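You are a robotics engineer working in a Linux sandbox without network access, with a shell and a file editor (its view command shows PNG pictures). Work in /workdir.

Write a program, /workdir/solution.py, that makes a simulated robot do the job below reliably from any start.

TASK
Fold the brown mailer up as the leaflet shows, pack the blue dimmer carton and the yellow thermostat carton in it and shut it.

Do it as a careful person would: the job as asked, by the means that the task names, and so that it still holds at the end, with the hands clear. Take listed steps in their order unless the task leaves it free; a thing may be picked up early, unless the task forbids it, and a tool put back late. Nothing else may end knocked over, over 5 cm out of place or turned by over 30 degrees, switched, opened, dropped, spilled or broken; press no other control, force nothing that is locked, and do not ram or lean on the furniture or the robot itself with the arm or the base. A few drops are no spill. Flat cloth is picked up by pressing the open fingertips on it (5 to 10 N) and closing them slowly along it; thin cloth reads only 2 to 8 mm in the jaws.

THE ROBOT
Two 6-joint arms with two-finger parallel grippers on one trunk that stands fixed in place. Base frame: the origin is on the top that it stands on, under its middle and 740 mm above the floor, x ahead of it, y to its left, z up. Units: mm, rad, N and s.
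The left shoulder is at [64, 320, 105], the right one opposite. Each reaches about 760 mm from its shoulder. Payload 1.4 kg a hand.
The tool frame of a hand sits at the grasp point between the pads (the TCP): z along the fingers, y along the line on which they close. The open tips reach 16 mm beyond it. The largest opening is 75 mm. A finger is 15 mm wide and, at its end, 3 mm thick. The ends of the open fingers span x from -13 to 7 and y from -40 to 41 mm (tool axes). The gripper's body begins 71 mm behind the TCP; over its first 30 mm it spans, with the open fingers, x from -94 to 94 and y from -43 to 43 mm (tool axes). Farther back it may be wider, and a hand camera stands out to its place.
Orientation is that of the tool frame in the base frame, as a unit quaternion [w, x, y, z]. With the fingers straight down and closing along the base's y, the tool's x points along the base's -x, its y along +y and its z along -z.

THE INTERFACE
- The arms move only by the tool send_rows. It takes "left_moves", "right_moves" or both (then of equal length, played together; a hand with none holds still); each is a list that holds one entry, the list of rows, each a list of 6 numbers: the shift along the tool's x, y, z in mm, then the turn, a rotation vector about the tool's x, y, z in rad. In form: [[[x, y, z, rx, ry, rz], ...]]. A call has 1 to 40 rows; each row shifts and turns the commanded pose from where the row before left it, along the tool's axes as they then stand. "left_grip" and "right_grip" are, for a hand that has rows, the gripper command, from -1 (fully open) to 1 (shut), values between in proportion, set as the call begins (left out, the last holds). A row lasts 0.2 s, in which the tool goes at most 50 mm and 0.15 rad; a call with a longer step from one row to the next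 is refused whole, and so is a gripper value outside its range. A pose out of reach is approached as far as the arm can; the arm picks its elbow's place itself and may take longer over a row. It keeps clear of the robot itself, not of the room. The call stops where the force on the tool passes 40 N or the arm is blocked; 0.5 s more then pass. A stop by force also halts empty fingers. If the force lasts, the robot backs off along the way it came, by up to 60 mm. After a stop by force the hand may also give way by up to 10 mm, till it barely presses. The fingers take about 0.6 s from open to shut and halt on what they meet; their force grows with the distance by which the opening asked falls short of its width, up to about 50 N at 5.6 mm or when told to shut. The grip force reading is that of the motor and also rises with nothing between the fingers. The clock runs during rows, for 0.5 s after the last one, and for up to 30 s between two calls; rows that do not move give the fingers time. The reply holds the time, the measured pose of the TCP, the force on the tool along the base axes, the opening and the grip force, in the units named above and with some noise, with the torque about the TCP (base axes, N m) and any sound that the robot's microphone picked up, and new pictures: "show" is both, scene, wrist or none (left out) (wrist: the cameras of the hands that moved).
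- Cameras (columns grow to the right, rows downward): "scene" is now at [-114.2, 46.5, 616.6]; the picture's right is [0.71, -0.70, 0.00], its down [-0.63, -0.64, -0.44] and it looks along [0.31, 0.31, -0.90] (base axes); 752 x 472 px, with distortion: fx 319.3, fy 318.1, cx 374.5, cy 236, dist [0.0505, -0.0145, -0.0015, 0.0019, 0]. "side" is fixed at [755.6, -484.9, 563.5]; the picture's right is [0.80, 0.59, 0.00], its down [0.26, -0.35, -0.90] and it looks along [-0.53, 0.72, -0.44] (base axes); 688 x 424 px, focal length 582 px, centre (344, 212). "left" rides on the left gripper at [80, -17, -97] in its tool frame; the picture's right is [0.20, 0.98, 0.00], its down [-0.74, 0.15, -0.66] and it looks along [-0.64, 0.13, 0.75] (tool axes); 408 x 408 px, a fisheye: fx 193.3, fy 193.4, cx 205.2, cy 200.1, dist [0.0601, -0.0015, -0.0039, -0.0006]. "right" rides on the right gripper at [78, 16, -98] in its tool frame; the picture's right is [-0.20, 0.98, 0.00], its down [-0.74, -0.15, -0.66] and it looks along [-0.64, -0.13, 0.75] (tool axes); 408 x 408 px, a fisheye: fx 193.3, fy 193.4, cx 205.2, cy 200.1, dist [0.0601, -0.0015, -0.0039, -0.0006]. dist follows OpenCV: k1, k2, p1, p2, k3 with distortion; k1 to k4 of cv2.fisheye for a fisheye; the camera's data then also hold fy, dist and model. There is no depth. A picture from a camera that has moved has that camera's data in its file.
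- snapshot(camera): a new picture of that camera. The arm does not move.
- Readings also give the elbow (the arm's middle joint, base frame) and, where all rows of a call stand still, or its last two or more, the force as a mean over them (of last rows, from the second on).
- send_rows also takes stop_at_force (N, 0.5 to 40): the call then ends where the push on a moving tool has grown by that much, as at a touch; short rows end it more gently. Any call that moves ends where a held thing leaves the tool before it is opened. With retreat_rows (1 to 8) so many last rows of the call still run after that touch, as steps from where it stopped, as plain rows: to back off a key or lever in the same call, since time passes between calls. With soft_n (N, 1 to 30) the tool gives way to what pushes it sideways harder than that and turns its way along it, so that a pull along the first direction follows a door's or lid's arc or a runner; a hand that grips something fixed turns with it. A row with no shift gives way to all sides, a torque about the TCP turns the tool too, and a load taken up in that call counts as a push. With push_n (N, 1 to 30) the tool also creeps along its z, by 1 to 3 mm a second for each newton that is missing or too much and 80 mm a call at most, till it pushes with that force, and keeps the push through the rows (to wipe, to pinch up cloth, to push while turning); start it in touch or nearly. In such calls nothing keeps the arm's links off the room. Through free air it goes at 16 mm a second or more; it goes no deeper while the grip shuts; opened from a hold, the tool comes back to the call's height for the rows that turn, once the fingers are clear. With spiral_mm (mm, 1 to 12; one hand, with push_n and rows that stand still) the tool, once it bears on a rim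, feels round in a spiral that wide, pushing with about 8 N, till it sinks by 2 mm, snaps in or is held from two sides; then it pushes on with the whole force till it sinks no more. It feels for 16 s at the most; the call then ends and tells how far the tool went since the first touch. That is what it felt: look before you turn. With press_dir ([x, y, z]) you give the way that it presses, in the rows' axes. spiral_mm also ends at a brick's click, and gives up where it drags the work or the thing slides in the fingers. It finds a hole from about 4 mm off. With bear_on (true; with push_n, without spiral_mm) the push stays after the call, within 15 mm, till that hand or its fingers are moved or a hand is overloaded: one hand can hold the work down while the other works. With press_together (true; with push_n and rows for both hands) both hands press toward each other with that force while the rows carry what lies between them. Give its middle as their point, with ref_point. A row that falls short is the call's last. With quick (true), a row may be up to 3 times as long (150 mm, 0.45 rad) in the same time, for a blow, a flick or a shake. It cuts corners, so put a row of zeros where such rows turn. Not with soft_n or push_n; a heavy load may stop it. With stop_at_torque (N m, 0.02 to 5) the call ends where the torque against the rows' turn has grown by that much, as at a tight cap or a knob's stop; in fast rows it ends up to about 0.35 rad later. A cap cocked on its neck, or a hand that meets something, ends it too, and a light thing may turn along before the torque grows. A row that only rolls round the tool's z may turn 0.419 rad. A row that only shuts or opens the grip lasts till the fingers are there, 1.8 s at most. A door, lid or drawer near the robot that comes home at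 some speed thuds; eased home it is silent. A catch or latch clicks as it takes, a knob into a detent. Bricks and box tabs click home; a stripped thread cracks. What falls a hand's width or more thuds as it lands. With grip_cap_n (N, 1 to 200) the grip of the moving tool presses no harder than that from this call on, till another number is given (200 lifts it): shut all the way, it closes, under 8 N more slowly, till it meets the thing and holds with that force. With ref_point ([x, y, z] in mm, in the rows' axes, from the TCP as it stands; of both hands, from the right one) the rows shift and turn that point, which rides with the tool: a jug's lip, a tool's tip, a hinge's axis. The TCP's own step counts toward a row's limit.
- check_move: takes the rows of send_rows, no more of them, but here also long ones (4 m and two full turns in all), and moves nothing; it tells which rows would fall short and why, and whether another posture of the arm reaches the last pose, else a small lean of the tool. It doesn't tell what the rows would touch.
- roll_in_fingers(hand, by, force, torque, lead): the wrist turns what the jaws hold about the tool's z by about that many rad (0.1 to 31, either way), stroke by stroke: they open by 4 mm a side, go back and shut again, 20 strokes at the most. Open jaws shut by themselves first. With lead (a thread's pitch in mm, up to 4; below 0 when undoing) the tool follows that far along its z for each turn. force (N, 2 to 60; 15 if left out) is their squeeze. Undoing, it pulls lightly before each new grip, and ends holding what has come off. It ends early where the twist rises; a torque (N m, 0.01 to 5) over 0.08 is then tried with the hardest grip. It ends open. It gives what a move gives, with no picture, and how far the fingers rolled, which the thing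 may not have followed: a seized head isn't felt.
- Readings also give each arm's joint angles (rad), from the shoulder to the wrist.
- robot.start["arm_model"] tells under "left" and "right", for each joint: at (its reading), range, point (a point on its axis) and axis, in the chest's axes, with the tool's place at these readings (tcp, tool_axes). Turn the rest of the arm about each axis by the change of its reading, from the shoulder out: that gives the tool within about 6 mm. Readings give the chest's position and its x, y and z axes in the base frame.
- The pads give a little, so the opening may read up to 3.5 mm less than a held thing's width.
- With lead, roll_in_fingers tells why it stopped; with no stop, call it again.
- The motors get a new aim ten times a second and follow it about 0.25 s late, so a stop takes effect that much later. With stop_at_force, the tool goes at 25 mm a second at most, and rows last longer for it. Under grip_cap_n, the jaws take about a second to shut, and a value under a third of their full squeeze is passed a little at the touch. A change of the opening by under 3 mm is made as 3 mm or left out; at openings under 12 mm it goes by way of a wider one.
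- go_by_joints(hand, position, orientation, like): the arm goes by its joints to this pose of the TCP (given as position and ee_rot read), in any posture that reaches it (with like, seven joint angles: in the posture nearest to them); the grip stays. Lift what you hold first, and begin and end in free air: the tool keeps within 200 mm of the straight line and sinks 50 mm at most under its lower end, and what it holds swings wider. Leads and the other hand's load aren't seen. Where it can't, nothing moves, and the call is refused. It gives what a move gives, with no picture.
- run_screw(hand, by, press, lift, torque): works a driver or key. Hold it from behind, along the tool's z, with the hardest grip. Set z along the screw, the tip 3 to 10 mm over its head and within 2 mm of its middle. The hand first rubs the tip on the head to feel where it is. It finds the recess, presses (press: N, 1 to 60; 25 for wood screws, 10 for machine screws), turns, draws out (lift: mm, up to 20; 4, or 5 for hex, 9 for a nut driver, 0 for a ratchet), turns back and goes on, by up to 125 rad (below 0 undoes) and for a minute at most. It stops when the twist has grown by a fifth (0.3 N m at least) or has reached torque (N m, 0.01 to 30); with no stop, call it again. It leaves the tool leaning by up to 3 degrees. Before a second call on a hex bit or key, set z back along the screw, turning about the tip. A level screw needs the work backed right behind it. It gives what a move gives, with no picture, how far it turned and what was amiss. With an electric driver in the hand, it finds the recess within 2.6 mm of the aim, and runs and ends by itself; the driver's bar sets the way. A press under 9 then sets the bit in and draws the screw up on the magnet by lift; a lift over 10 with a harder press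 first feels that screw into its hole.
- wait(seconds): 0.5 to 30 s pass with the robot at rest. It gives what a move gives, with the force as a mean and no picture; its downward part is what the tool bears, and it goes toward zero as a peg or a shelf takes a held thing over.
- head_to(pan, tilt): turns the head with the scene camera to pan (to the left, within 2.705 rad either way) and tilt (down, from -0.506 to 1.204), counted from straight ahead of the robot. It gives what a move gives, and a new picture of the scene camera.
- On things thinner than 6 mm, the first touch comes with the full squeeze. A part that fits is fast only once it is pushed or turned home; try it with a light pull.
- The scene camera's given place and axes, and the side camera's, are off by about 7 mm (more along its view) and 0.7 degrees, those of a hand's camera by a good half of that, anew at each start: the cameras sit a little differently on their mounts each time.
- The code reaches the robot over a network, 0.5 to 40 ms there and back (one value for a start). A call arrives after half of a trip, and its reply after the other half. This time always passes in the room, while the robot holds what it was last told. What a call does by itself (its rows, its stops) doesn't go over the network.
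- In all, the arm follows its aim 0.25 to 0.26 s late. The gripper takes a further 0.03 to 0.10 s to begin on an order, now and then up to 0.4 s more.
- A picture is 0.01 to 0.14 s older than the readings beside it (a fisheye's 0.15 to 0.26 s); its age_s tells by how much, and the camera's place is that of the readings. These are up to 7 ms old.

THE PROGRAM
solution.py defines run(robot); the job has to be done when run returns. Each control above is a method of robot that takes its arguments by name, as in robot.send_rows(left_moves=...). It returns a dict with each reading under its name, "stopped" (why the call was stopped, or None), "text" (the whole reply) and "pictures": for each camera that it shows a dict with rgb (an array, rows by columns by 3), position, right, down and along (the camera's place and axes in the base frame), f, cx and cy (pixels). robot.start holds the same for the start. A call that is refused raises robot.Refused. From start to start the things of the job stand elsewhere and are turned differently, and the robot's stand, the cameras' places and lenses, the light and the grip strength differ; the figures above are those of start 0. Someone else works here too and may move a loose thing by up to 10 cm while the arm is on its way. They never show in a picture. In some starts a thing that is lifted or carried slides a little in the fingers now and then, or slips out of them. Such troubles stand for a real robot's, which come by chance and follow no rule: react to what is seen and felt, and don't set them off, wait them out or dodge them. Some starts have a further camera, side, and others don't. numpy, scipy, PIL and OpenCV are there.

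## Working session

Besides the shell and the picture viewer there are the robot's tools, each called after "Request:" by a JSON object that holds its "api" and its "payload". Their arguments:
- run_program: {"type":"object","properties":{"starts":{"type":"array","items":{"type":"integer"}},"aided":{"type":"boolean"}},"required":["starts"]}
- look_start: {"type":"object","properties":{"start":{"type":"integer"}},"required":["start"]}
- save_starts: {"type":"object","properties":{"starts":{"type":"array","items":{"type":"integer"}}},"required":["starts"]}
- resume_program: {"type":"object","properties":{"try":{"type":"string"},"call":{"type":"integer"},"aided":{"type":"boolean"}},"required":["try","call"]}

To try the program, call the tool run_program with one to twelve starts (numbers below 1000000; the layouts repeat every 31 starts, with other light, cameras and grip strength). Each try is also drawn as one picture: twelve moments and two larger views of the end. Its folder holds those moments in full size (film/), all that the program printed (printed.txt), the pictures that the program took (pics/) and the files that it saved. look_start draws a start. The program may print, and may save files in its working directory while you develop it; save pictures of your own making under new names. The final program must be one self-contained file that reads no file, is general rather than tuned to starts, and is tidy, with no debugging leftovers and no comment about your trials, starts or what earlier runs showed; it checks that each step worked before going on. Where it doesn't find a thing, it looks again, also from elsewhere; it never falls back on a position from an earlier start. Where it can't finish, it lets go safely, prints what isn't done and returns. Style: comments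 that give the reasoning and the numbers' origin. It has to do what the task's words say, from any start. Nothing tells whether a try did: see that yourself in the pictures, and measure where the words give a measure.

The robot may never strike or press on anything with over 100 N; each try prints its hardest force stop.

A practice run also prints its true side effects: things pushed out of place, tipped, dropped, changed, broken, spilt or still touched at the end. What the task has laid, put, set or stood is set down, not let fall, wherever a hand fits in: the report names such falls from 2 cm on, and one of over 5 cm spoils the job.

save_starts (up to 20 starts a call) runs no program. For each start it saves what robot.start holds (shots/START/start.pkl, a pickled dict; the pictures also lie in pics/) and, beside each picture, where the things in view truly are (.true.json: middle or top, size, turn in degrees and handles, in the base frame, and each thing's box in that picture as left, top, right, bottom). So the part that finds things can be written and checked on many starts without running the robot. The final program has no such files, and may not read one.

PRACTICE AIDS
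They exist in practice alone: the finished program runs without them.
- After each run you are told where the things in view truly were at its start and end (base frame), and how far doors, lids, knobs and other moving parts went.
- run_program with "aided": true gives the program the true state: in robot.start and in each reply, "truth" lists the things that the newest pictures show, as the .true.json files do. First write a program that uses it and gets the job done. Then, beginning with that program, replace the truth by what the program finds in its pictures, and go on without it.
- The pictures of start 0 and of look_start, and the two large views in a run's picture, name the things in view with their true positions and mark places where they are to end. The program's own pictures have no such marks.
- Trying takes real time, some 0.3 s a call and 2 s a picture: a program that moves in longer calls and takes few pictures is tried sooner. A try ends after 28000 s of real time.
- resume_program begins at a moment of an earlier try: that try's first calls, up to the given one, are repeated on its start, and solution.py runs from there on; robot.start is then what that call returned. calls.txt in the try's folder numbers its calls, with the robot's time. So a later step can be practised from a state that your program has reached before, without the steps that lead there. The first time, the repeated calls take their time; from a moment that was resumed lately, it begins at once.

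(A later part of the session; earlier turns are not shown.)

View /workdir/runs/096_start145/pics/003_scene.png

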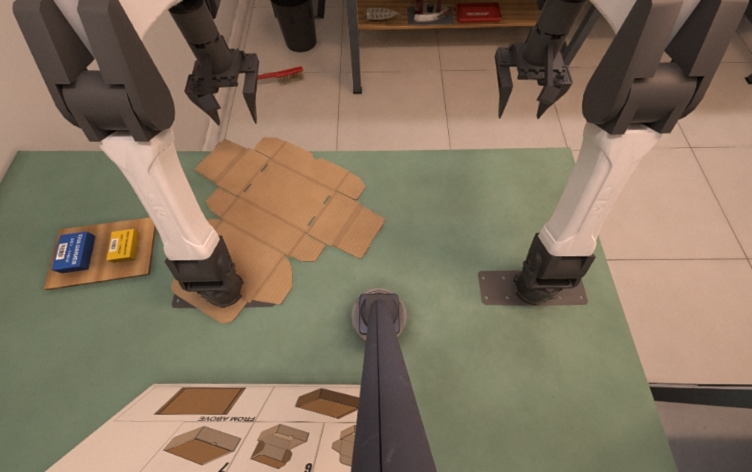

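```bash
cd /workdir; cat runs/096_start145/out.txt; for s in 142 143 154; do echo "--- $s"; grep -A200 "tuck the lid in #1" runs/096_start$s/out.txt | grep -v "^   [0-9]* t[0-9]* seen\|plan.*here [0-9.]* cpu" | sed -E 's/ (lbe|lfe|liw|low|lwt|rbe|rfe|riw|row|rwt)=[0-9]*//g; s/ F\[[^]]*\]//g' | cut -c1-230 | head -48; done
```

```text
wall 07:06:34
## the table cannot be seen
EXC as_balls:897 < recover:2247 < give_up:2364 < run:2382 AttributeError("'NoneType' object has no attribute 'cloud'")
calls 7 t 14.0 cpu 2 07:06:55
--- 142
== 469 t1124 tuck the lid in #1
474       seated: l [-15.4  71.8  44.1] e[-0.8  2.2 -1.9] w0 r [  0.2 -10.2 144.6] e[-0.2 -0.2  2.5] w75 | M[342.0, 7.0] -91.0 t0 bw=91 llw=101 l=38 rlw=103 tf=63
475       wedge 42 82 [-3.6  6.   8.7]: l [-15.9  64.5  44.2] e[-0.9  3.8 -1.5] w0 r [ -3.1 -10.2 138.9] e[-3.3 -4.2  6.3] w64 | M[342.0, 7.0] -91.0 t0 bw=91 fw=90 llw=101 l=48 rlw=103 tf=67
476       wedge 47 100 [-6.7 14.  17.6]: l [-16.   64.1  45.2] e[-2.   7.5 -0.5] w0 r [ -6.2  -0.2 136.5] e[-7.  -1.7 10.8] w53 | M[340.0, 7.0] -90.0 t0 bw=91 fw=90 llw=101 l=57 rlw=103 tf=62
477       wedge 52 117 [-3.7 23.4 21.5]: l [-15.6  64.   46. ] e[-1.6  8.5  0.1] w0 r [ -3.   12.5 132.3] e[-5.2  6.6 11.7] w42 | M[338.0, 7.0] -90.0 t0 bw=91 fw=90 llw=101 l=53 rlw=103 tf=61
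478       wedge 61 117 [-3.8 24.  26.2]: l [-15.5  63.9  46. ] e[-1.5  8.4  0.1] w0 r [ -3.2   7.1 124.9] e[-5.9  8.8 16.1] w41 | M[338.0, 7.0] -90.0 t0 bw=91 fw=90 llw=101 l=60 rlw=103 tf=61
479       wedge 70 113 [-4.3 21.8 25.3]: l [-15.6  64.1  45.8] e[-1.5  5.5 -0. ] w0 r [ -3.8  -0.4 111.6] e[-6.2  9.7 16.8] w41 | M[338.0, 7.0] -90.0 t0 bw=91 fw=90 llw=101 l=71 rlw=103 tf=61
480       wedge 75 112 [-4.  20.  25.9]: l [-15.7  65.3  45.6] e[-0.7  2.5 -0.2] w0 r [ -4.6  -3.  105.7] e[-5.4 10.5 19.2] w38 | M[337.0, 6.0] -90.0 t0 bw=91 fw=90 llw=101 l=75 rlw=103 tf=61
482       let go: l [-11.7  86.7  49. ] e[0.5 0.1 3. ] w0 r [-3.  -6.3 97.6] e[-4.1 11.6 16.7] w54 | M[331.0, 7.0] -89.0 t0 bw=91 fw=90 llw=101 l=84 rlw=103 tf=60
486 t1168 seen [310. -13.] -84 d0.003 s1.00 e[3.5 0.4] 0.7 f87 b92 l48 t80 w+102 w-88(101) L[-1, 1]
== 486 t1168 tuck the lid in #2
491       seated: l [-18.   69.1  44. ] e[-2.1  1.8 -2. ] w0 r [  2.  -32.2 121.1] e[ 0.7 -2.3  2. ] w72 | M[306.0, -13.0] -85.0 t0 bw=91 fw=90 llw=101 l=55 rlw=103 tf=60
492       wedge 42 82 [-0.6  6.8  7.4]: l [-16.5  64.8  45. ] e[-1.9  6.8 -0.4] w0 r [  0.4 -22.9 120.1] e[-0.3 -2.8  3.5] w64 | M[306.0, -13.0] -84.0 t0 bw=91 fw=90 llw=101 l=64 rlw=103 tf=61
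493       wedge 47 100 [-1.2  8.4 10.4]: l [-15.7  64.6  45.3] e[-0.6 12.1  0.2] w0 r [ -0.  -14.7 119.8] e[-1.6 -6.4  2.4] w53 | M[305.0, -13.0] -84.0 t0 bw=91 fw=90 llw=101 l=69 rlw=103 tf=61
494       wedge 52 117 [ 1.2 18.3 15.6]: l [-15.2  64.7  46. ] e[-0.3 10.1  1. ] w0 r [  2.2   6.1 124.5] e[0.  1.8 5.1] w41 | M[300.0, -14.0] -83.0 t0 bw=91 fw=90 llw=101 l=60 rlw=103 tf=61
495       wedge 61 117 [ 0.6 19.  18.3]: l [-15.2  64.6  46. ] e[-0.3 10.   1. ] w0 r [  1.4   1.8 116.9] e[-1.   3.8  7.4] w41 | M[300.0, -14.0] -83.0 t0 bw=91 fw=90 llw=101 l=67 rlw=103 tf=61
496       wedge 70 113 [-0.4 17.2 20.2]: l [-14.2  64.   46.3] e[0.2 5.2 1.2] w0 r [  0.4  -4.2 106.5] e[-1.8  5.3 11. ] w41 | M[299.0, -14.0] -83.0 t0 bw=91 fw=90 llw=101 l=75 rlw=103 tf=61
497       wedge 75 112 [-0.6 16.7 21.3]: l [-14.   64.2  46.1] e[0.  2.1 0.9] w0 r [  0.1  -6.5 101.1] e[-1.6  7.3 13.9] w41 | M[299.0, -14.0] -83.0 t0 bw=91 fw=90 llw=101 l=79 rlw=103 tf=61
499       let go: l [-10.9  82.9  48. ] e[ 1.4 -0.4  2. ] w0 r [ -2.3 -10.6  97.6] e[-4.3 10.4 16.6] w54 | M[296.0, -14.0] -83.0 t0 bw=91 fw=90 llw=101 l=84 rlw=103 tf=61
503 t1211 seen [276. -35.] -78 d0.000 s1.00 e[4.2 1.1] -0.8 f88 b93 l50 t84(61) w+80(103) w-101 L[-1, 1]
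== 503 t1211 tuck the lid in #3
508       seated: l [-14.7  69.4  49.8] e[-1.2  2.1  3.8] w0 r [  2.  -33.  119.3] e[ 0.8 -1.4  2.5] w72 | M[273.0, -35.0] -77.0 t0 bw=91 fw=90 llw=101 l=56 rlw=103 tf=61
509       wedge 42 82 [-1.3  5.6  7.8]: l [-14.6  64.1  47.3] e[0.2 6.4 2.3] w0 r [  0.2 -25.8 118.3] e[-1.2 -4.1  3.8] w64 | M[273.0, -35.0] -77.0 t0 bw=91 fw=90 llw=101 l=64 rlw=103 tf=62
510       wedge 47 100 [-2.6  2.5  9.1]: l [-14.4  63.7  47.4] e[ 1.5 12.4  2.9] w0 r [ -1.1 -23.  116.5] e[ -3.3 -12.2   0.8] w53 | M[273.0, -35.0] -77.0 t0 bw=91 fw=90 llw=101 l=71 rlw=103 tf=62
511       wedge 52 117 [-0.2 15.7 15.8]: l [-14.5  63.9  47.6] e[ 2.5 12.2  3.4] w0 r [  0.3  -0.6 122.8] e[-1.5 -0.5  4.8] w41 | M[270.0, -37.0] -76.0 t0 bw=91 fw=90 llw=101 l=63 rlw=103 tf=61
512       wedge 61 117 [-0.4 18.2 18.8]: l [-14.5  63.8  47.5] e[ 2.5 12.   3.3] w0 r [  0.1  -2.1 117.5] e[-1.9  3.   7.3] w41 | M[270.0, -37.0] -76.0 t0 bw=91 fw=90 llw=101 l=67 rlw=103 tf=61
513       wedge 70 113 [-0.4 18.3 20.7]: l [-14.7  64.   46.9] e[1.6 9.  2.5] w0 r [ -0.1  -7.3 107. ] e[-1.6  6.3 10.9] w41 | M[270.0, -37.0] -76.0 t0 bw=91 fw=90 llw=101 l=75 rlw=103 tf=61
514       wedge 75 112 [-1.  17.1 20.1]: l [-15.   64.8  46.4] e[0.4 5.7 1.7] w0 r [-0.6 -9.2 99.9] e[-1.9  7.7 12.2] w41 | M[269.0, -37.0] -76.0 t0 bw=91 fw=90 llw=101 l=80 rlw=103 tf=61
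516       let go: l [-11.1  79.7  47.6] e[ 0.8 -0.4  1.6] w0 r [ -0.8 -11.4  97.3] e[-2.8 13.  16.4] w54 | M[266.0, -37.0] -76.0 t0 bw=91 fw=90 llw=101 l=84 rlw=103 tf=60
520 t1254 seen [275. -70.] -57 d0.000 s0.99 e[3.6 0.7] -0.5 f88 b93 l51 t64 w+79(103) w-102 L[-1, 1]
== 520 t1254 tuck the lid in #4
525       seated: l [-12.7  68.6  49.2] e[0.3 1.  3.2] w0 r [  1.8 -34.  116.1] e[-0.3 -1.6  1.3] w72 | M[271.0, -71.0] -56.0 t0 bw=91 fw=90 llw=101 l=58 rlw=103 tf=62
526       wedge 42 82 [-0.7  4.9  2.8]: l [-13.6  64.1  47.3] e[0.8 4.8 1.7] w0 r [  1.3 -27.  111.9] e[-2.  -4.5  0.1] w64 | M[271.0, -71.0] -56.0 t0 bw=91 fw=90 llw=101 l=68 rlw=103 tf=62
527       wedge 47 100 [-3.2 -0.7  3.5]: l [-13.5  63.2  47.1] e[ 3.2 10.2  1.7] w0 r [ -1.8 -27.5 109.5] e[ -6.1 -15.1  -2.9] w53 | M[272.0, -71.0] -56.0 t0 bw=91 fw=90 llw=101 l=74 rlw=103 tf=62
528       wedge 52 117 [ 1.7 15.1 11.6]: l [-12.7  62.7  46.8] e[4.1 9.4 1.4] w0 r [ -0.8  -4.5 117.3] e[-2.  -0.6  2.7] w41 | M[273.0, -75.0] -51.0 t0 bw=91 fw=90 llw=101 l=66 rlw=103 tf=61
529       wedge 61 117 [ 2.5 17.4 14.6]: l [-11.7  62.7  46.9] e[4.2 9.2 1.5] w0 r [ -0.2  -5.6 113.2] e[-1.1  2.3  5.2] w41 | M[273.0, -75.0] -50.0 t0 bw=91 fw=90 llw=101 l=69 rlw=103 tf=61
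530       wedge 70 113 [ 2.9 16.2 16.2]: l [-11.2  63.   47. ] e[3.1 4.7 1.5] w0 r [ -0.1 -10.  102.5] e[0.  4.  8.1] w41 | M[271.0, -76.0] -50.0 t0 bw=91 fw=90 llw=101 l=77 rlw=103 tf=61
531       wedge 75 112 [ 3.2 15.7 16.1]: l [-11.2  64.1  46.9] e[2.  3.  1.3] w0 r [ -0.  -12.2  96. ] e[1.2 5.9 9.6] w41 | M[271.0, -76.0] -50.0 t0 bw=91 fw=90 llw=101 l=81 rlw=103 tf=61
533       let go: l [-7.3 75.3 47.1] e[ 0.9 -1.5  1.1] w0 r [ -1.2 -15.7  94.8] e[ 2.6 12.7 13.8] w54 | M[271.0, -76.0] -50.0 t0 bw=91 fw=90 llw=101 l=85 rlw=103 tf=58
537 t1297 seen [264. -96.] -45 d0.000 s0.98 e[3.4 0.3] -0.0 f89 b92 l52 t61 w+79(103) w-110(101) L[-1, 1]
== 537 t1297 tuck the lid in #5
542       seated: l [-12.6  68.6  46.3] e[-0.5  2.7  0.3] w0 r [  3.2 -38.8 114.3] e[-0.9 -3.5  2.7] w72 | M[261.0, -95.0] -45.0 t0 bw=91 fw=90 llw=101 l=58 rlw=103 tf=63
543       wedge 42 82 [-0.9  3.   3.3]: l [-12.3  62.9  46.9] e[ 1.3  4.6 -0.6] w0 r [  2.7 -31.5 109.5] e[-2.7 -5.7  1.5] w64 | M[261.0, -95.0] -45.0 t0 bw=91 fw=90 llw=101 l=68 rlw=103 tf=63
544       wedge 47 100 [-2.3 -1.5  3.7]: l [-12.4  62.   47.1] e[ 2.2  8.9 -1.4] w0 r [  1.3 -30.1 107. ] e[ -5.6 -14.7  -1. ] w53 | M[261.0, -95.0] -45.0 t0 bw=91 fw=90 llw=101 l=75 rlw=103 tf=62
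545       wedge 52 117 [3.2 9.8 6.8]: l [-10.9  62.3  47.2] e[ 3.9 10.7 -1.8] w0 r [  0.4 -13.7 110. ] e[-1.4 -4.3  0.2] w41 | M[265.0, -98.0] -39.0 t0 bw=91 fw=90 llw=101 l=72 rlw=103 tf=62
546       wedge 61 117 [ 3.8 14.8 10.7]: l [-10.8  61.8  47.5] e[ 4.  10.2 -1.5] w0 r [  1.3 -11.  109.4] e[-0.3  0.9  3.9] w41 | M[265.0, -98.0] -39.0 t0 bw=91 fw=90 llw=101 l=72 rlw=103 tf=62
547       wedge 70 113 [ 4.1 14.6 11.9]: l [-11.2  61.1  47.6] e[ 2.6  5.6 -0.8] w0 r [  1.1 -15.1  98.2] e[0.8 3.5 6. ] w41 | M[264.0, -99.0] -39.0 t0 bw=91 fw=90 llw=101 l=79 rlw=103 tf=61
548       wedge 75 112 [ 4.  14.3 12.1]: l [-10.9  61.9  47.7] e[ 2.2  3.9 -0.2] w0 r [  0.8 -17.1  91.9] e[1.5 5.4 7.4] w41 | M[264.0, -99.0] -39.0 t0 bw=91 fw=90 llw=101 l=83 rlw=103 tf=61
--- 143
== 468 t1107 tuck the lid in #1
473       seated: l [-15.2  69.1  45.9] e[ 0.1 -0.7 -0.1] w0 r [ -1.5 -12.9 142.4] e[-2.9 -0.9  2.3] w72 | M[302.0, 16.0] -90.0 t0 bw=91 llw=101 l=38 rlw=103 tf=66
474       wedge 42 82 [-3.9  4.4  6.7]: l [-15.4  65.7  46.1] e[-0.3  5.2  0.5] w0 r [ -2.3 -11.6 136.9] e[-3.2 -5.5  4.3] w64 | M[302.0, 16.0] -90.0 t0 bw=91 fw=90 llw=101 l=44 rlw=103 tf=77
475       wedge 47 100 [-4.1  1.8  7.2]: l [-15.3  65.3  46.1] e[-0.1 11.2  0.6] w0 r [ -2.4 -14.3 126. ] e[ -3.7 -13.3   0.7] w53 | M[302.0, 16.0] -90.0 t0 bw=91 fw=90 llw=101 l=51 rlw=103 tf=99
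476       wedge 52 117 [-7.2  0.1 10.2]: l [-14.8  64.8  46.8] e[ 0.5 16.1  1.2] w0 r [ -4.2 -16.7 121. ] e[ -8.  -16.    1.3] w41 | M[304.0, 17.0] -91.0 t0 bw=91 fw=90 llw=101 l=52 rlw=103 tf=115
477       wedge 61 117 [-8.5  0.2 10.6]: l [-14.8  64.8  46.8] e[ 0.5 16.1  1.2] w0 r [ -5.4 -22.7 109.2] e[-10.2 -14.4   1.7] w41 | M[304.0, 17.0] -91.0 t0 bw=91 fw=90 llw=101 l=58 rlw=103 tf=115
478       wedge 70 113 [-9.1  2.5 12. ]: l [-14.2  65.6  46.4] e[ 1.  13.7  0.9] w0 r [ -5.9 -25.7  98.3] e[-10.9  -9.1   4.7] w41 | M[304.0, 17.0] -91.0 t0 bw=91 fw=90 llw=101 l=62 rlw=103 tf=115
479       wedge 75 112 [-9.6  3.4 16.3]: l [-14.5  65.8  46.5] e[ 0.6 11.7  0.9] w0 r [ -6.3 -27.6  96.2] e[-11.   -5.8  10.6] w39 | M[305.0, 17.0] -91.0 t0 bw=91 fw=90 llw=101 l=64 rlw=103 tf=115
481       let go: l [-12.7  70.   47.7] e[ 1.2 -0.2  1.7] w0 r [ -5.4 -31.5  92.5] e[-9.7  2.  11.5] w54 | M[307.0, 17.0] -90.0 t0 bw=91 fw=90 llw=101 l=62 rlw=103 tf=105
485 t1154 seen [344. -13.] -70 d0.001 s0.82 e[6.2 1.1] -0.2 f89 b91 l30 t64 w+105 w-101 L[-1, 1]
== 485 t1154 tuck the lid in #2
## the right hand has no way to [353. -33. 173.]
493 t1173 seen [338. -15.] -69 d0.001 s0.81 e[6.6 0.6] -0.4 f90 b91 l30 t65 w+105 w-101 L[-1, 1]
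== 493 t1173 tuck the lid in #3
## the right hand has no way to [348. -36. 173.]
501 t1192 seen [331. -19.] -68 d0.001 s0.81 e[5.7 1.3] -0.1 f90 b92 l30 t66 w+110(103) w-101 L[-1, 1]
== 501 t1192 tuck the lid in #4
506       seated: l [-13.6  70.6  50.1] e[0.3 0.9 4.1] w0 r [  0.1  -4.2 148. ] e[-1.6  1.4  1.7] w72 | M[325.0, -20.0] -68.0 t0 bw=90 llw=101 l=37 rlw=103 tf=65
507       wedge 42 82 [-3.6  5.6  3.6]: l [-12.5  66.8  47.8] e[1.4 6.8 2.9] w0 r [ -0.9 -10.8 133.8] e[-4.  -4.3  2.1] w64 | M[325.0, -19.0] -68.0 t0 bw=90 fw=89 llw=101 l=51 rlw=103 tf=71
508       wedge 47 100 [-3.2 -1.3  6. ]: l [-12.2  66.4  47. ] e[ 2.9 13.1  2.6] w0 r [ -0.6 -17.9 124.8] e[ -4.9 -17.5  -0.3] w53 | M[325.0, -19.0] -68.0 t0 bw=90 fw=89 llw=101 l=58 rlw=103 tf=88
509       wedge 52 117 [-4.4 -5.1  7.3]: l [-12.3  65.3  47. ] e[ 3.  20.2  2.9] w0 r [ -0.1 -25.2 118.1] e[ -6.8 -23.   -3.1] w42 | M[329.0, -16.0] -69.0 t0 bw=90 fw=89 llw=101 l=62 rlw=103 tf=101
510       wedge 61 117 [-6.7 -2.9  3.9]: l [-12.3  65.6  47. ] e[ 3.  20.6  2.8] w0 r [ -2.4 -29.  102.6] e[ -9.5 -19.6  -7.9] w42 | M[329.0, -16.0] -69.0 t0 bw=90 fw=90 llw=101 l=69 rlw=103 tf=108
511       wedge 70 113 [-6.4 -1.   2.7]: l [-12.3  65.9  46.9] e[ 2.4 17.6  2.5] w0 r [ -2.  -32.4  89.1] e[ -8.8 -14.4  -7.5] w41 | M[329.0, -16.0] -69.0 t0 bw=90 fw=90 llw=101 l=76 rlw=103 tf=106
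512       wedge 75 112 [-5.9 -2.   2.9]: l [-11.3  66.2  47.4] e[ 2.3 15.3  2.7] w0 r [ -2.5 -36.   82.7] e[ -8.1 -12.5  -5.4] w39 | M[330.0, -16.0] -68.0 t0 bw=90 fw=90 llw=101 l=79 rlw=103 tf=102
514       let go: l [-10.3  70.1  47.4] e[1.  1.  1.4] w0 r [  2.2 -33.7  80.9] e[-2.6  1.2 -0.1] w54 | M[330.0, -16.0] -68.0 t0 bw=90 fw=90 llw=101 l=77 rlw=103 tf=99
518 t1235 seen [336. -16.] -68 d0.000 s1.00 e[6.2 1.1] 0.1 f89 b92 l75 t-20 w+110(103) w-109(101) L[-1, 1]
== 518 t1235 press the lid shut #1
525 t1261 seen [335. -15.] -68 d0.000 s1.00 e[5.3 1.6] -0.0 f90 b92 l87 t87 w+110(103) w-110(101) L[-1, 1]
## The mailer is folded, packed and shut.
calls 525 t 1261.1 cpu 142 07:37:31
--- 154
== 528 t1272 tuck the lid in #1
533       seated: l [-14.   69.3  44.2] e[-0.7 -0.2 -1.8] w0 r [  1.  -16.5 139.9] e[-0.9 -0.7  3. ] w72 | M[293.0, 11.0] -90.0 t0 bw=91 fw=89 llw=101 l=40 rlw=103 tf=66
534       wedge 42 82 [-2.4  3.7  6.4]: l [-15.   63.1  43.9] e[-1.2  3.4 -1.8] w0 r [ -0.2 -13.2 136.6] e[-1.6 -6.1  4. ] w64 | M[293.0, 11.0] -90.0 t0 bw=91 fw=89 llw=101 l=44 rlw=103 tf=78
535       wedge 47 100 [-2.5  2.7  8.4]: l [-14.7  61.7  44.5] e[-0.4  9.4 -1.1] w0 r [ -0.4 -15.4 127.3] e[ -2.3 -12.2   2. ] w53 | M[294.0, 11.0] -90.0 t0 bw=91 fw=89 llw=101 l=49 rlw=103 tf=100
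536       wedge 52 117 [-5.7  0.1 10.2]: l [-14.3  61.7  45.2] e[-0.1 13.9 -0.3] w0 r [ -2.2 -17.6 121.1] e[ -6.7 -15.8   1.4] w41 | M[295.0, 12.0] -91.0 t0 bw=91 fw=89 llw=101 l=52 rlw=103 tf=115
537       wedge 61 117 [-7.  -0.3  9.1]: l [-14.3  60.8  45.2] e[-0.1 14.  -0.3] w0 r [ -3.5 -25.1 107.7] e[ -8.9 -14.6   0.3] w41 | M[296.0, 12.0] -91.0 t0 bw=91 fw=89 llw=101 l=60 rlw=103 tf=115
538       wedge 70 113 [-7.5  2.6 12.1]: l [-14.1  61.2  45.1] e[-0.1 12.2 -0.4] w0 r [ -3.8 -28.5  98.4] e[-9.3 -8.7  5. ] w41 | M[297.0, 12.0] -91.0 t0 bw=91 fw=89 llw=101 l=63 rlw=103 tf=115
539       wedge 75 112 [-7.9  4.7 16.4]: l [-12.8  61.9  45. ] e[ 0.1 10.6 -0.6] w0 r [ -3.3 -29.1  96.2] e[-9.5 -4.3 10.7] w39 | M[298.0, 13.0] -91.0 t0 bw=91 fw=89 llw=101 l=65 rlw=103 tf=115
541       let go: l [-12.1  67.8  47. ] e[ 0.5 -0.3  1. ] w0 r [ -2.3 -32.7  92. ] e[-8.4  2.8 11. ] w54 | M[299.0, 13.0] -91.0 t0 bw=91 fw=90 llw=101 l=63 rlw=103 tf=105
545 t1315 seen [301.  -3.] -87 d0.010 s0.79 e[ 5.3 -1. ] 0.0 f88 b89 l34 t56 w+107(103) w-112(101) L[-1, 1]
== 545 t1315 tuck the lid in #2
550       seated: l [-14.6  68.4  43.7] e[-0.8 -0.8 -2.3] w0 r [  1.  -12.3 141.5] e[-0.7  0.5  1.4] w75 | M[296.0, -2.0] -87.0 t0 bw=91 llw=101 l=40 rlw=103 tf=64
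551       wedge 42 82 [-3.5  6.7  6.2]: l [-15.2  63.   44.3] e[-1.1  3.4 -1.1] w0 r [ -1.5 -10.3 136.4] e[-2.9 -3.2  3.8] w64 | M[296.0, -2.0] -87.0 t0 bw=91 fw=89 llw=101 l=51 rlw=103 tf=69
552       wedge 47 100 [-3.9 -0.9  7. ]: l [-13.8  62.8  44.5] e[-0.1 10.8 -0.8] w0 r [ -1.  -19.  125.9] e[ -3.7 -16.3   0.2] w53 | M[297.0, -1.0] -87.0 t0 bw=91 fw=89 llw=101 l=61 rlw=103 tf=77
553       wedge 52 117 [-7.2 -6.2  7. ]: l [-12.2  61.5  44.9] e[-0.2 18.1 -0.3] w0 r [ -1.1 -28.  117.9] e[ -7.9 -22.4  -2.6] w42 | M[302.0, 2.0] -88.0 t0 bw=90 fw=89 llw=101 l=66 rlw=103 tf=88
554       wedge 61 117 [-7.8 -5.7  7.4]: l [-11.8  61.5  45.7] e[ 0.2 20.1  0.5] w0 r [ -1.7 -35.7 106.1] e[ -9.2 -20.4  -2.4] w39 | M[304.0, 2.0] -88.0 t0 bw=90 fw=90 llw=101 l=74 rlw=103 tf=87
555       wedge 70 113 [-7.9 -2.7  8.5]: l [-10.4  61.5  45.8] e[ 0.5 18.9  0.5] w0 r [ -0.9 -40.   94.8] e[ -9.4 -14.3   0.3] w39 | M[306.0, 3.0] -88.0 t0 bw=90 fw=91 llw=101 l=80 rlw=103 tf=81
556       wedge 75 112 [-8.  -1.9 10.4]: l [-9.7 61.6 45.6] e[ 1.  16.7  0.2] w0 r [ -1.  -41.9  90.2] e[ -9.2 -11.    3.9] w39 | M[307.0, 3.0] -88.0 t0 bw=91 fw=91 llw=101 l=82 rlw=103 tf=78
558       let go: l [-10.2  63.8  46.7] e[1.  2.8 0.7] w0 r [  2.8 -44.7  84.3] e[-4.6 -2.1  3.3] w54 | M[309.0, 2.0] -88.0 t0 bw=91 fw=91 llw=101 l=77 rlw=103 tf=77
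562 t1358 seen [315.   0.] -83 d0.000 s1.00 e[ 4.  -0.8] -0.5 f87 b92 l49 t79 w+108(103) w-110(101) L[-1, 1]
== 562 t1358 tuck the lid in #3
567       seated: l [-13.3  67.3  43.7] e[-0.2 -0.7 -2.3] w0 r [  1.6 -29.8 119.9] e[-0.3  0.1  1.6] w72 | M[311.0, 1.0] -83.0 t0 bw=91 fw=91 llw=101 l=53 rlw=103 tf=68
568       wedge 42 82 [-0.3  4.   3.3]: l [-13.7  62.6  44.3] e[ 0.5  5.2 -1.1] w0 r [  1.6 -26.7 115.3] e[-0.2 -5.7 -0.6] w64 | M[312.0, 1.0] -83.0 t0 bw=91 fw=91 llw=101 l=59 rlw=103 tf=78
569       wedge 47 100 [-0.2  1.2  3.3]: l [-13.6  62.3  44.4] e[ 1.2 11.4 -0.8] w0 r [  1.8 -23.9 112. ] e[ -0.8 -13.8  -4.9] w53 | M[312.0, 1.0] -83.0 t0 bw=90 fw=91 llw=101 l=61 rlw=103 tf=98
570       wedge 52 117 [-1.3 -1.2  2.3]: l [-11.4  62.4  44.5] e[ 1.8 17.  -0.6] w0 r [  2.4 -22.6 110.6] e[ -2.8 -17.8  -8.3] w41 | M[314.0, 3.0] -83.0 t0 bw=90 fw=91 llw=101 l=61 rlw=103 tf=114
571       wedge 61 117 [-1.5 -0.3  3.2]: l [-11.4  62.4  44.5] e[ 1.8 17.  -0.6] w0 r [  2.2 -26.3 101.9] e[ -3.4 -15.7  -7.7] w41 | M[314.0, 3.0] -83.0 t0 bw=90 fw=91 llw=101 l=67 rlw=103 tf=114
572       wedge 70 113 [-1.3  0.2  1.5]: l [-11.8  62.8  44.6] e[ 1.2 14.2 -0.5] w0 r [  2.4 -31.1  87.9] e[ -3.  -11.9  -7.7] w41 | M[314.0, 3.0] -83.0 t0 bw=90 fw=91 llw=101 l=75 rlw=103 tf=109
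573       wedge 75 112 [-1.5  0.   3.1]: l [-11.9  62.5  44.6] e[ 1.1 12.6 -0.6] w0 r [  1.9 -35.1  82.9] e[-2.9 -9.6 -4.3] w39 | M[316.0, 3.0] -83.0 t0 bw=90 fw=91 llw=101 l=77 rlw=103 tf=106
575       let go: l [-10.4  68.5  46.9] e[ 0.2 -0.7  0.9] w0 r [  2.7 -34.7  82. ] e[-1.7  0.3  1. ] w54 | M[315.0, 3.0] -82.0 t0 bw=90 fw=90 llw=101 l=76 rlw=103 tf=101
579 t1400 seen [320.   2.] -82 d0.000 s1.00 e[ 4.8 -1.1] -0.1 f88 b93 l73 w+107(103) w-110(101) L[-1, 1]
== 579 t1400 press the lid shut #1
586 t1426 seen [320.   2.] -82 d0.000 s1.00 e[ 4.6 -1.2] -0.2 f87 b94 l97 t93 w+108(103) w-110(101) L[-1, 1]
## The mailer is folded, packed and shut.
calls 586 t 1426.4 cpu 186 07:41:02
```

```bash
cd /workdir; wc -l src/*; cat b.sh; cat src/a_geom.py
```

```text
   256 src/a_geom.py
   104 src/b2_model.py
   190 src/b3_see.py
   131 src/b4_room.py
   119 src/b_flat.py
   307 src/c_arm.py
    80 src/d_cal.py
    71 src/e_drag.py
   313 src/f_fold.py
   203 src/g_side.py
    53 src/h_pack.py
   148 src/i_lid.py
   407 src/j_job.py
  2382 total
#!/bin/bash
# b.sh [extra python line] : dev build of the whole job
cd /workdir; cat src/*.py dev/harness.py dev/full.py > solution.py
for a in "$@"; do if [ -f "$a" ]; then cat "$a" >> solution.py; else echo "$a" >> solution.py; fi; done; python3 -m py_compile solution.py
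import re
from contextlib import contextmanager, suppress
from functools import partial
from itertools import islice, product

import cv2
import numpy as np
from scipy.ndimage import map_coordinates
from scipy.optimize import least_squares, minimize
from scipy.spatial import cKDTree
from scipy.spatial.distance import cdist

RAD = np.pi / 180
UP = np.array([0., 0., 1.])


class Trouble(Exception):
    """A step could not be done; the text says which."""


# ------------------------------------------------------------------ geometry

def vec(*a):
    return np.array(a, float)


def unit(v):
    return np.asarray(v, float) / np.linalg.norm(v)


def rot(w):
    return cv2.Rodrigues(np.array(w, float))[0]


def rot_z(a):
    return rot([0, 0, a])


def rotvec(R):
    v = vec(R[2, 1] - R[1, 2], R[0, 2] - R[2, 0], R[1, 0] - R[0, 1]) / 2
    s, c = np.linalg.norm(v), (np.trace(R) - 1) / 2
    if c < -.9:
        return cv2.Rodrigues(R)[0][:, 0]
    return v * (np.arctan2(s, c) / s if s > 1e-9 else 1)


def from_quat(q):
    v = np.array(q[1:], float)
    return rot(unit(v) * 2 * np.arctan2(np.linalg.norm(v), q[0]))


def to_quat(R):
    turn = rotvec(R)
    angle = np.linalg.norm(turn)
    return np.r_[np.cos(angle / 2), turn / 2 * np.sinc(angle / 2 / np.pi)]


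def wrap(a):
    return (a + np.pi) % (2 * np.pi) - np.pi


def sind(a):
    return np.sin(np.asarray(a) * RAD)


def cosd(a):
    return np.cos(np.asarray(a) * RAD)


def tool(tilt, toward, camera):
    """Tool axes: the fingers lean by `tilt` from straight down so that their tips lead in the
    direction `toward`; the camera side (tool x) faces `camera`. All three are in degrees."""
    upright = rot_z(camera * RAD) @ np.diag([1., -1., -1.])
    return rot(vec(sind(toward), -cosd(toward), 0) * tilt * RAD) @ upright


# ------------------------------------------------------------------ the arms' kinematics
# Link lengths and ranges are those of robot.start["arm_model"]. The wrist axes are such that
# the inverse has a closed form, so every row can be checked before it is sent.

JOINT_LOW = vec(-2.583, -1.536, .035, -1.536, -1.536, -2.059)
JOINT_HIGH = vec(3.019, 2.059, 3.054, 1.536, 1.536, 2.059)
JOINT_STIFFNESS = vec(80, 80, 80, 10, 10, 10) * 1e3      # N mm per rad, from sag under known pushes
WRIST_TO_TCP = vec(44, 0, 166.3)
TIP = vec(0, 0, 16)                      # middle of the fingertips, in tool axes


def forward(q, shoulder):
    a, b, c = np.cumsum(q[1:4])
    r = 20 + 264 * np.sin(a) + 245 * np.sin(b) - 60 * np.cos(b) + 74 * np.sin(c)
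    z = 264 * np.cos(a) + 245 * np.cos(b) + 60 * np.sin(b) + 74 * np.cos(c)
    R = rot_z(q[0]) @ rot([0, c, 0]) @ rot([q[4], 0, 0]) @ rot_z(q[5])
    return shoulder + vec(r * np.cos(q[0]), r * np.sin(q[0]), z) + R @ WRIST_TO_TCP, R


def inverse(p, R, shoulder):
    """Joint angles for a TCP pose, and how far the arm is from being stretched out (100 mm as one)."""
    w = p - R @ WRIST_TO_TCP - shoulder
    q1 = np.arctan2(w[1], w[0])
    m = rot_z(-q1) @ R
    c = np.arctan2(m[0, 2], m[2, 2]) % (2 * np.pi)
    r, z = np.hypot(w[0], w[1]) - 20 - 74 * np.sin(c), w[2] - 74 * np.cos(c)
    fore, d = np.hypot(245, 60), np.hypot(r, z)
    e = np.arccos(np.clip((d * d - 264 ** 2 - fore ** 2) / (2 * 264 * fore), -1, 1))
    a = np.arctan2(r, z) - np.arctan2(fore * np.sin(e), 264 + fore * np.cos(e))
    q3 = e + np.arctan2(60, 245)
    q = vec(q1, a, q3, c - a - q3, -np.arcsin(np.clip(m[1, 2], -1, 1)), np.arctan2(m[1, 0], m[1, 1]))
    return q, (510 - d) / 100


def to_segment(points, a, b):
    u = np.clip(((points - a) * (b - a)).sum(-1) / ((b - a) ** 2).sum(-1), 0, 1)
    return np.linalg.norm(points - a - u[..., None] * (b - a), axis=-1)


# Balls round the hand's camera, rack ends, fingertips and wrist (tool axes, radius); their sizes and
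# those of the robot's foot, upper arm and mast are fitted to what check_move refuses.
HAND_BALLS = vec([88, 0, -108, 28], [17, 0, -112, 20], [-79, 50, -72, 15], [-79, -50, -72, 15], [0, 35, -15, 24],
                 [0, -35, -15, 24], [-60, 0, -157, 40])


def body_gap(q, shoulder):
    """How far (mm) the hand is from its own arm, the other arm's foot and the head's mast, and its camera from its arm's plate."""
    p, R = forward(q, shoulder)
    balls, out = HAND_BALLS[:, :3] @ R.T + p, vec(np.cos(q[0]), np.sin(q[0]), 0)
    pivot, (x, y, z) = shoulder + 20 * out, shoulder
    elbow = pivot + 264 * (np.sin(q[1]) * out + np.cos(q[1]) * UP)
    rods = vec((x, y, 0, *pivot, 58), (*pivot, *elbow, 45), (x, -y, 0, x, -y, z, 58), (25, 0, 0, -181, 0, 612, 50),
               (x, y - 115, 0, x, y + 115, 0, 48))
    gaps = to_segment(balls[:, None], rods[:, :3], rods[:, 3:6]) - HAND_BALLS[:, 3:] - rods[:, 6]
    return min(gaps[:, :4].min(), gaps[0, 4])


def arm_balls(q, shoulder, opening):
    """Balls (x, y, z, radius) that wrap the whole arm: fingers, the plate that they run on, motor, camera, links."""
    p, R = forward(q, shoulder)
    w, camera = opening / 2, -17 * np.sign(shoulder[1])
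    half = vec([0, w + 1, 9, 7], [-7, w + 3, -8, 12], [-14, w + 5, -32, 18], [-10, w + 8, -56, 18], [-48, w + 5, -50, 16],
               [-80, 33, -82, 18], [-44, 33, -84, 18], [-8, 33, -84, 18], [-78, 10, -72, 18])
    hand = np.vstack([np.stack([half, half * [1, -1, 1, 1]], 1).reshape(-1, 4), [-44, 0, -120, 32], [-44, 0, -162, 34],
                      [10, camera * .4, -118, 12], [35, camera * .6, -114, 12], [60, camera * .8, -110, 12],
                      [86, camera, -104, 17]])
    out = vec(np.cos(q[0]), np.sin(q[0]), 0)
    upper, fore, last = (np.sin(a) * out + np.cos(a) * UP for a in np.cumsum(q[1:4]))
    wrist = p - R @ WRIST_TO_TCP
    across = np.cross(UP, out)
    links = [wrist - 74 * last - u * fore for u in np.linspace(0, 245, 8)] + [wrist + 58 * np.cross(last, across)]
    links += [shoulder + 20 * out + u * upper for u in np.linspace(0, 264, 7)]
    links += [links[-1] - 18 * fore + u * across for u in (-25, 25)]     # the elbow's housing is wider, and stands out behind
    return np.vstack([np.c_[hand[:, :3] @ R.T + p, hand[:, 3]], np.c_[links, np.repeat([36, 45], [8, 10])]])


def gap_between(a, b):
    return (cdist(a[:, :3], b[:, :3]) - a[:, 3:] - b[:, 3]).min()


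# ------------------------------------------------------------------ cameras

def tints(colour):
    """log(R/G) and log(G/B), which hardly change with the light's strength or with shade."""
    logs = np.log(colour + 6)
    return logs[..., 0] - logs[..., 1], logs[..., 1] - logs[..., 2]


TOP_TINT = vec(-.19, .13)                # of the green top in neutral light; card is then at (0.18, 0.26)


def balanced(colour):
    """A picture without its colour cast, which is judged by the commonest green in it."""
    pixels = colour[::4, ::4][colour[::4, ::4, 1] > 60]
    red, yellow = tints(pixels)
    red, yellow = red[yellow - red > .2], yellow[yellow - red > .2]      # grey stays under that in any cast
    counts = np.histogram2d(red, yellow, 40, [(-.5, -.1), (-.1, .3)])[0]
    peak = np.unravel_index(cv2.GaussianBlur(counts, (0, 0), 2).argmax(), counts.shape) * vec(.01, .01) + (-.495, -.095)
    top = np.hypot(red - peak[0], yellow - peak[1]) < .06
    if top.sum() < 300:
        return colour
    cast = vec(np.median(red[top]), np.median(yellow[top])) - TOP_TINT
    return np.maximum((colour + 6) * np.exp([-cast[0], 0, cast[1]]) - 6, 0).astype(np.float32)


class View:
    """A picture with its lens, the best known place of its camera, and balls round the arms as they then stood."""

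    def __init__(self, picture, balls=()):
        self.balls = balls
        self.fisheye = picture.get('model') == 'fisheye'
        self.dist = picture.get('dist', [0] * 5)
        self.focal = vec(picture['f'], picture.get('fy', picture['f']))
        self.centre = vec(picture['cx'], picture['cy'])
        u, _, v = np.linalg.svd(np.array([picture[k] for k in ('right', 'down', 'along')]).T)
        self.R, self.t = self.given = u @ v, np.array(picture['position'], float)
        self.smooth = balanced(cv2.GaussianBlur(picture['rgb'].astype(np.float32), (0, 0), .7))

    def project(self, points, shift=None):
        """Pixels of points; far outside the picture for those that the lens cannot see."""
        R, t = (self.R, self.t) if shift is None else self.shifted(shift)
        c, d = (np.asarray(points, float) - t) @ R, self.dist
        if self.fisheye:
            r = np.hypot(c[..., 0], c[..., 1]) + 1e-9
            angle = np.arctan2(r, c[..., 2])
            a2 = angle * angle
            k = angle * (1 + a2 * (d[0] + a2 * (d[1] + a2 * (d[2] + a2 * d[3])))) / r
            x, y, seen = c[..., 0] * k, c[..., 1] * k, angle < 1.3
        else:
            z = np.maximum(c[..., 2], 1e-3)
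            x, y = c[..., 0] / z, c[..., 1] / z
            r2 = x * x + y * y
            k, seen = 1 + r2 * (d[0] + r2 * (d[1] + r2 * d[4])), r2 < 2.6
            x, y = (x * k + 2 * d[2] * x * y + d[3] * (r2 + 2 * x * x),
                    y * k + d[2] * (r2 + 2 * y * y) + 2 * d[3] * x * y)
        return np.where(seen[..., None], np.stack([x, y], -1) * self.focal + self.centre, -1e4)

    def shifted(self, shift):
        """The camera's pose after a small move: three mm, then three turns as mm at 200 mm."""
        return rot(shift[3:] / 200) @ self.R, self.t + shift[:3]

    def move(self, shift):
        self.R, self.t = self.shifted(shift)

    def jacobian(self, points, normals):
        """How far the points' pixels go along `normals` for each part of a small camera move."""
        uv = self.project(points)
        return np.array([((self.project(points, e) - uv) * normals).sum(1) for e in np.eye(6) * .01]).T / .01

    def across(self, points, tangents, outward):
        """Pixels of edge points and the edge's normals in the picture, pointing outward."""
        uv = self.project(points)
        along = self.project(points + tangents) - uv
        n = np.c_[along[:, 1], -along[:, 0]]
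        n /= np.linalg.norm(n, axis=1)[:, None] + 1e-9
        return uv, n * np.sign(((self.project(points + outward) - uv) * n).sum(1))[:, None]


def remounted(given, shift):
    """A camera's pose when it sits off on its mount by a small move in its own axes."""
    R, t = given
    return R @ rot(shift[3:] / 200), t + R @ shift[:3]


def sample(image, uv, outside=0.):
    return map_coordinates(image, [uv[..., 1], uv[..., 0]], order=1, cval=outside)


def profiles(image, uv, normals, reach, outside=0.):
    """The image across each edge point, at every half pixel up to `reach`."""
    s = np.arange(-reach, reach + .01, .5)
    return s, sample(image, uv[:, None] + normals[:, None] * s[:, None], outside)


def peaks(s, strength, least):
    """Where each profile's edge strength peaks (the centroid of the peak), and whether it does."""
    k, top = strength.argmax(1), strength.max(1)
    w = np.clip(strength - top[:, None] / 2, 0, None) * (abs(np.arange(len(s)) - k[:, None]) < 4)
    return (w * s).sum(1) / (w.sum(1) + 1e-9), (top > least) & (k > 0) & (k < len(s) - 1)
```

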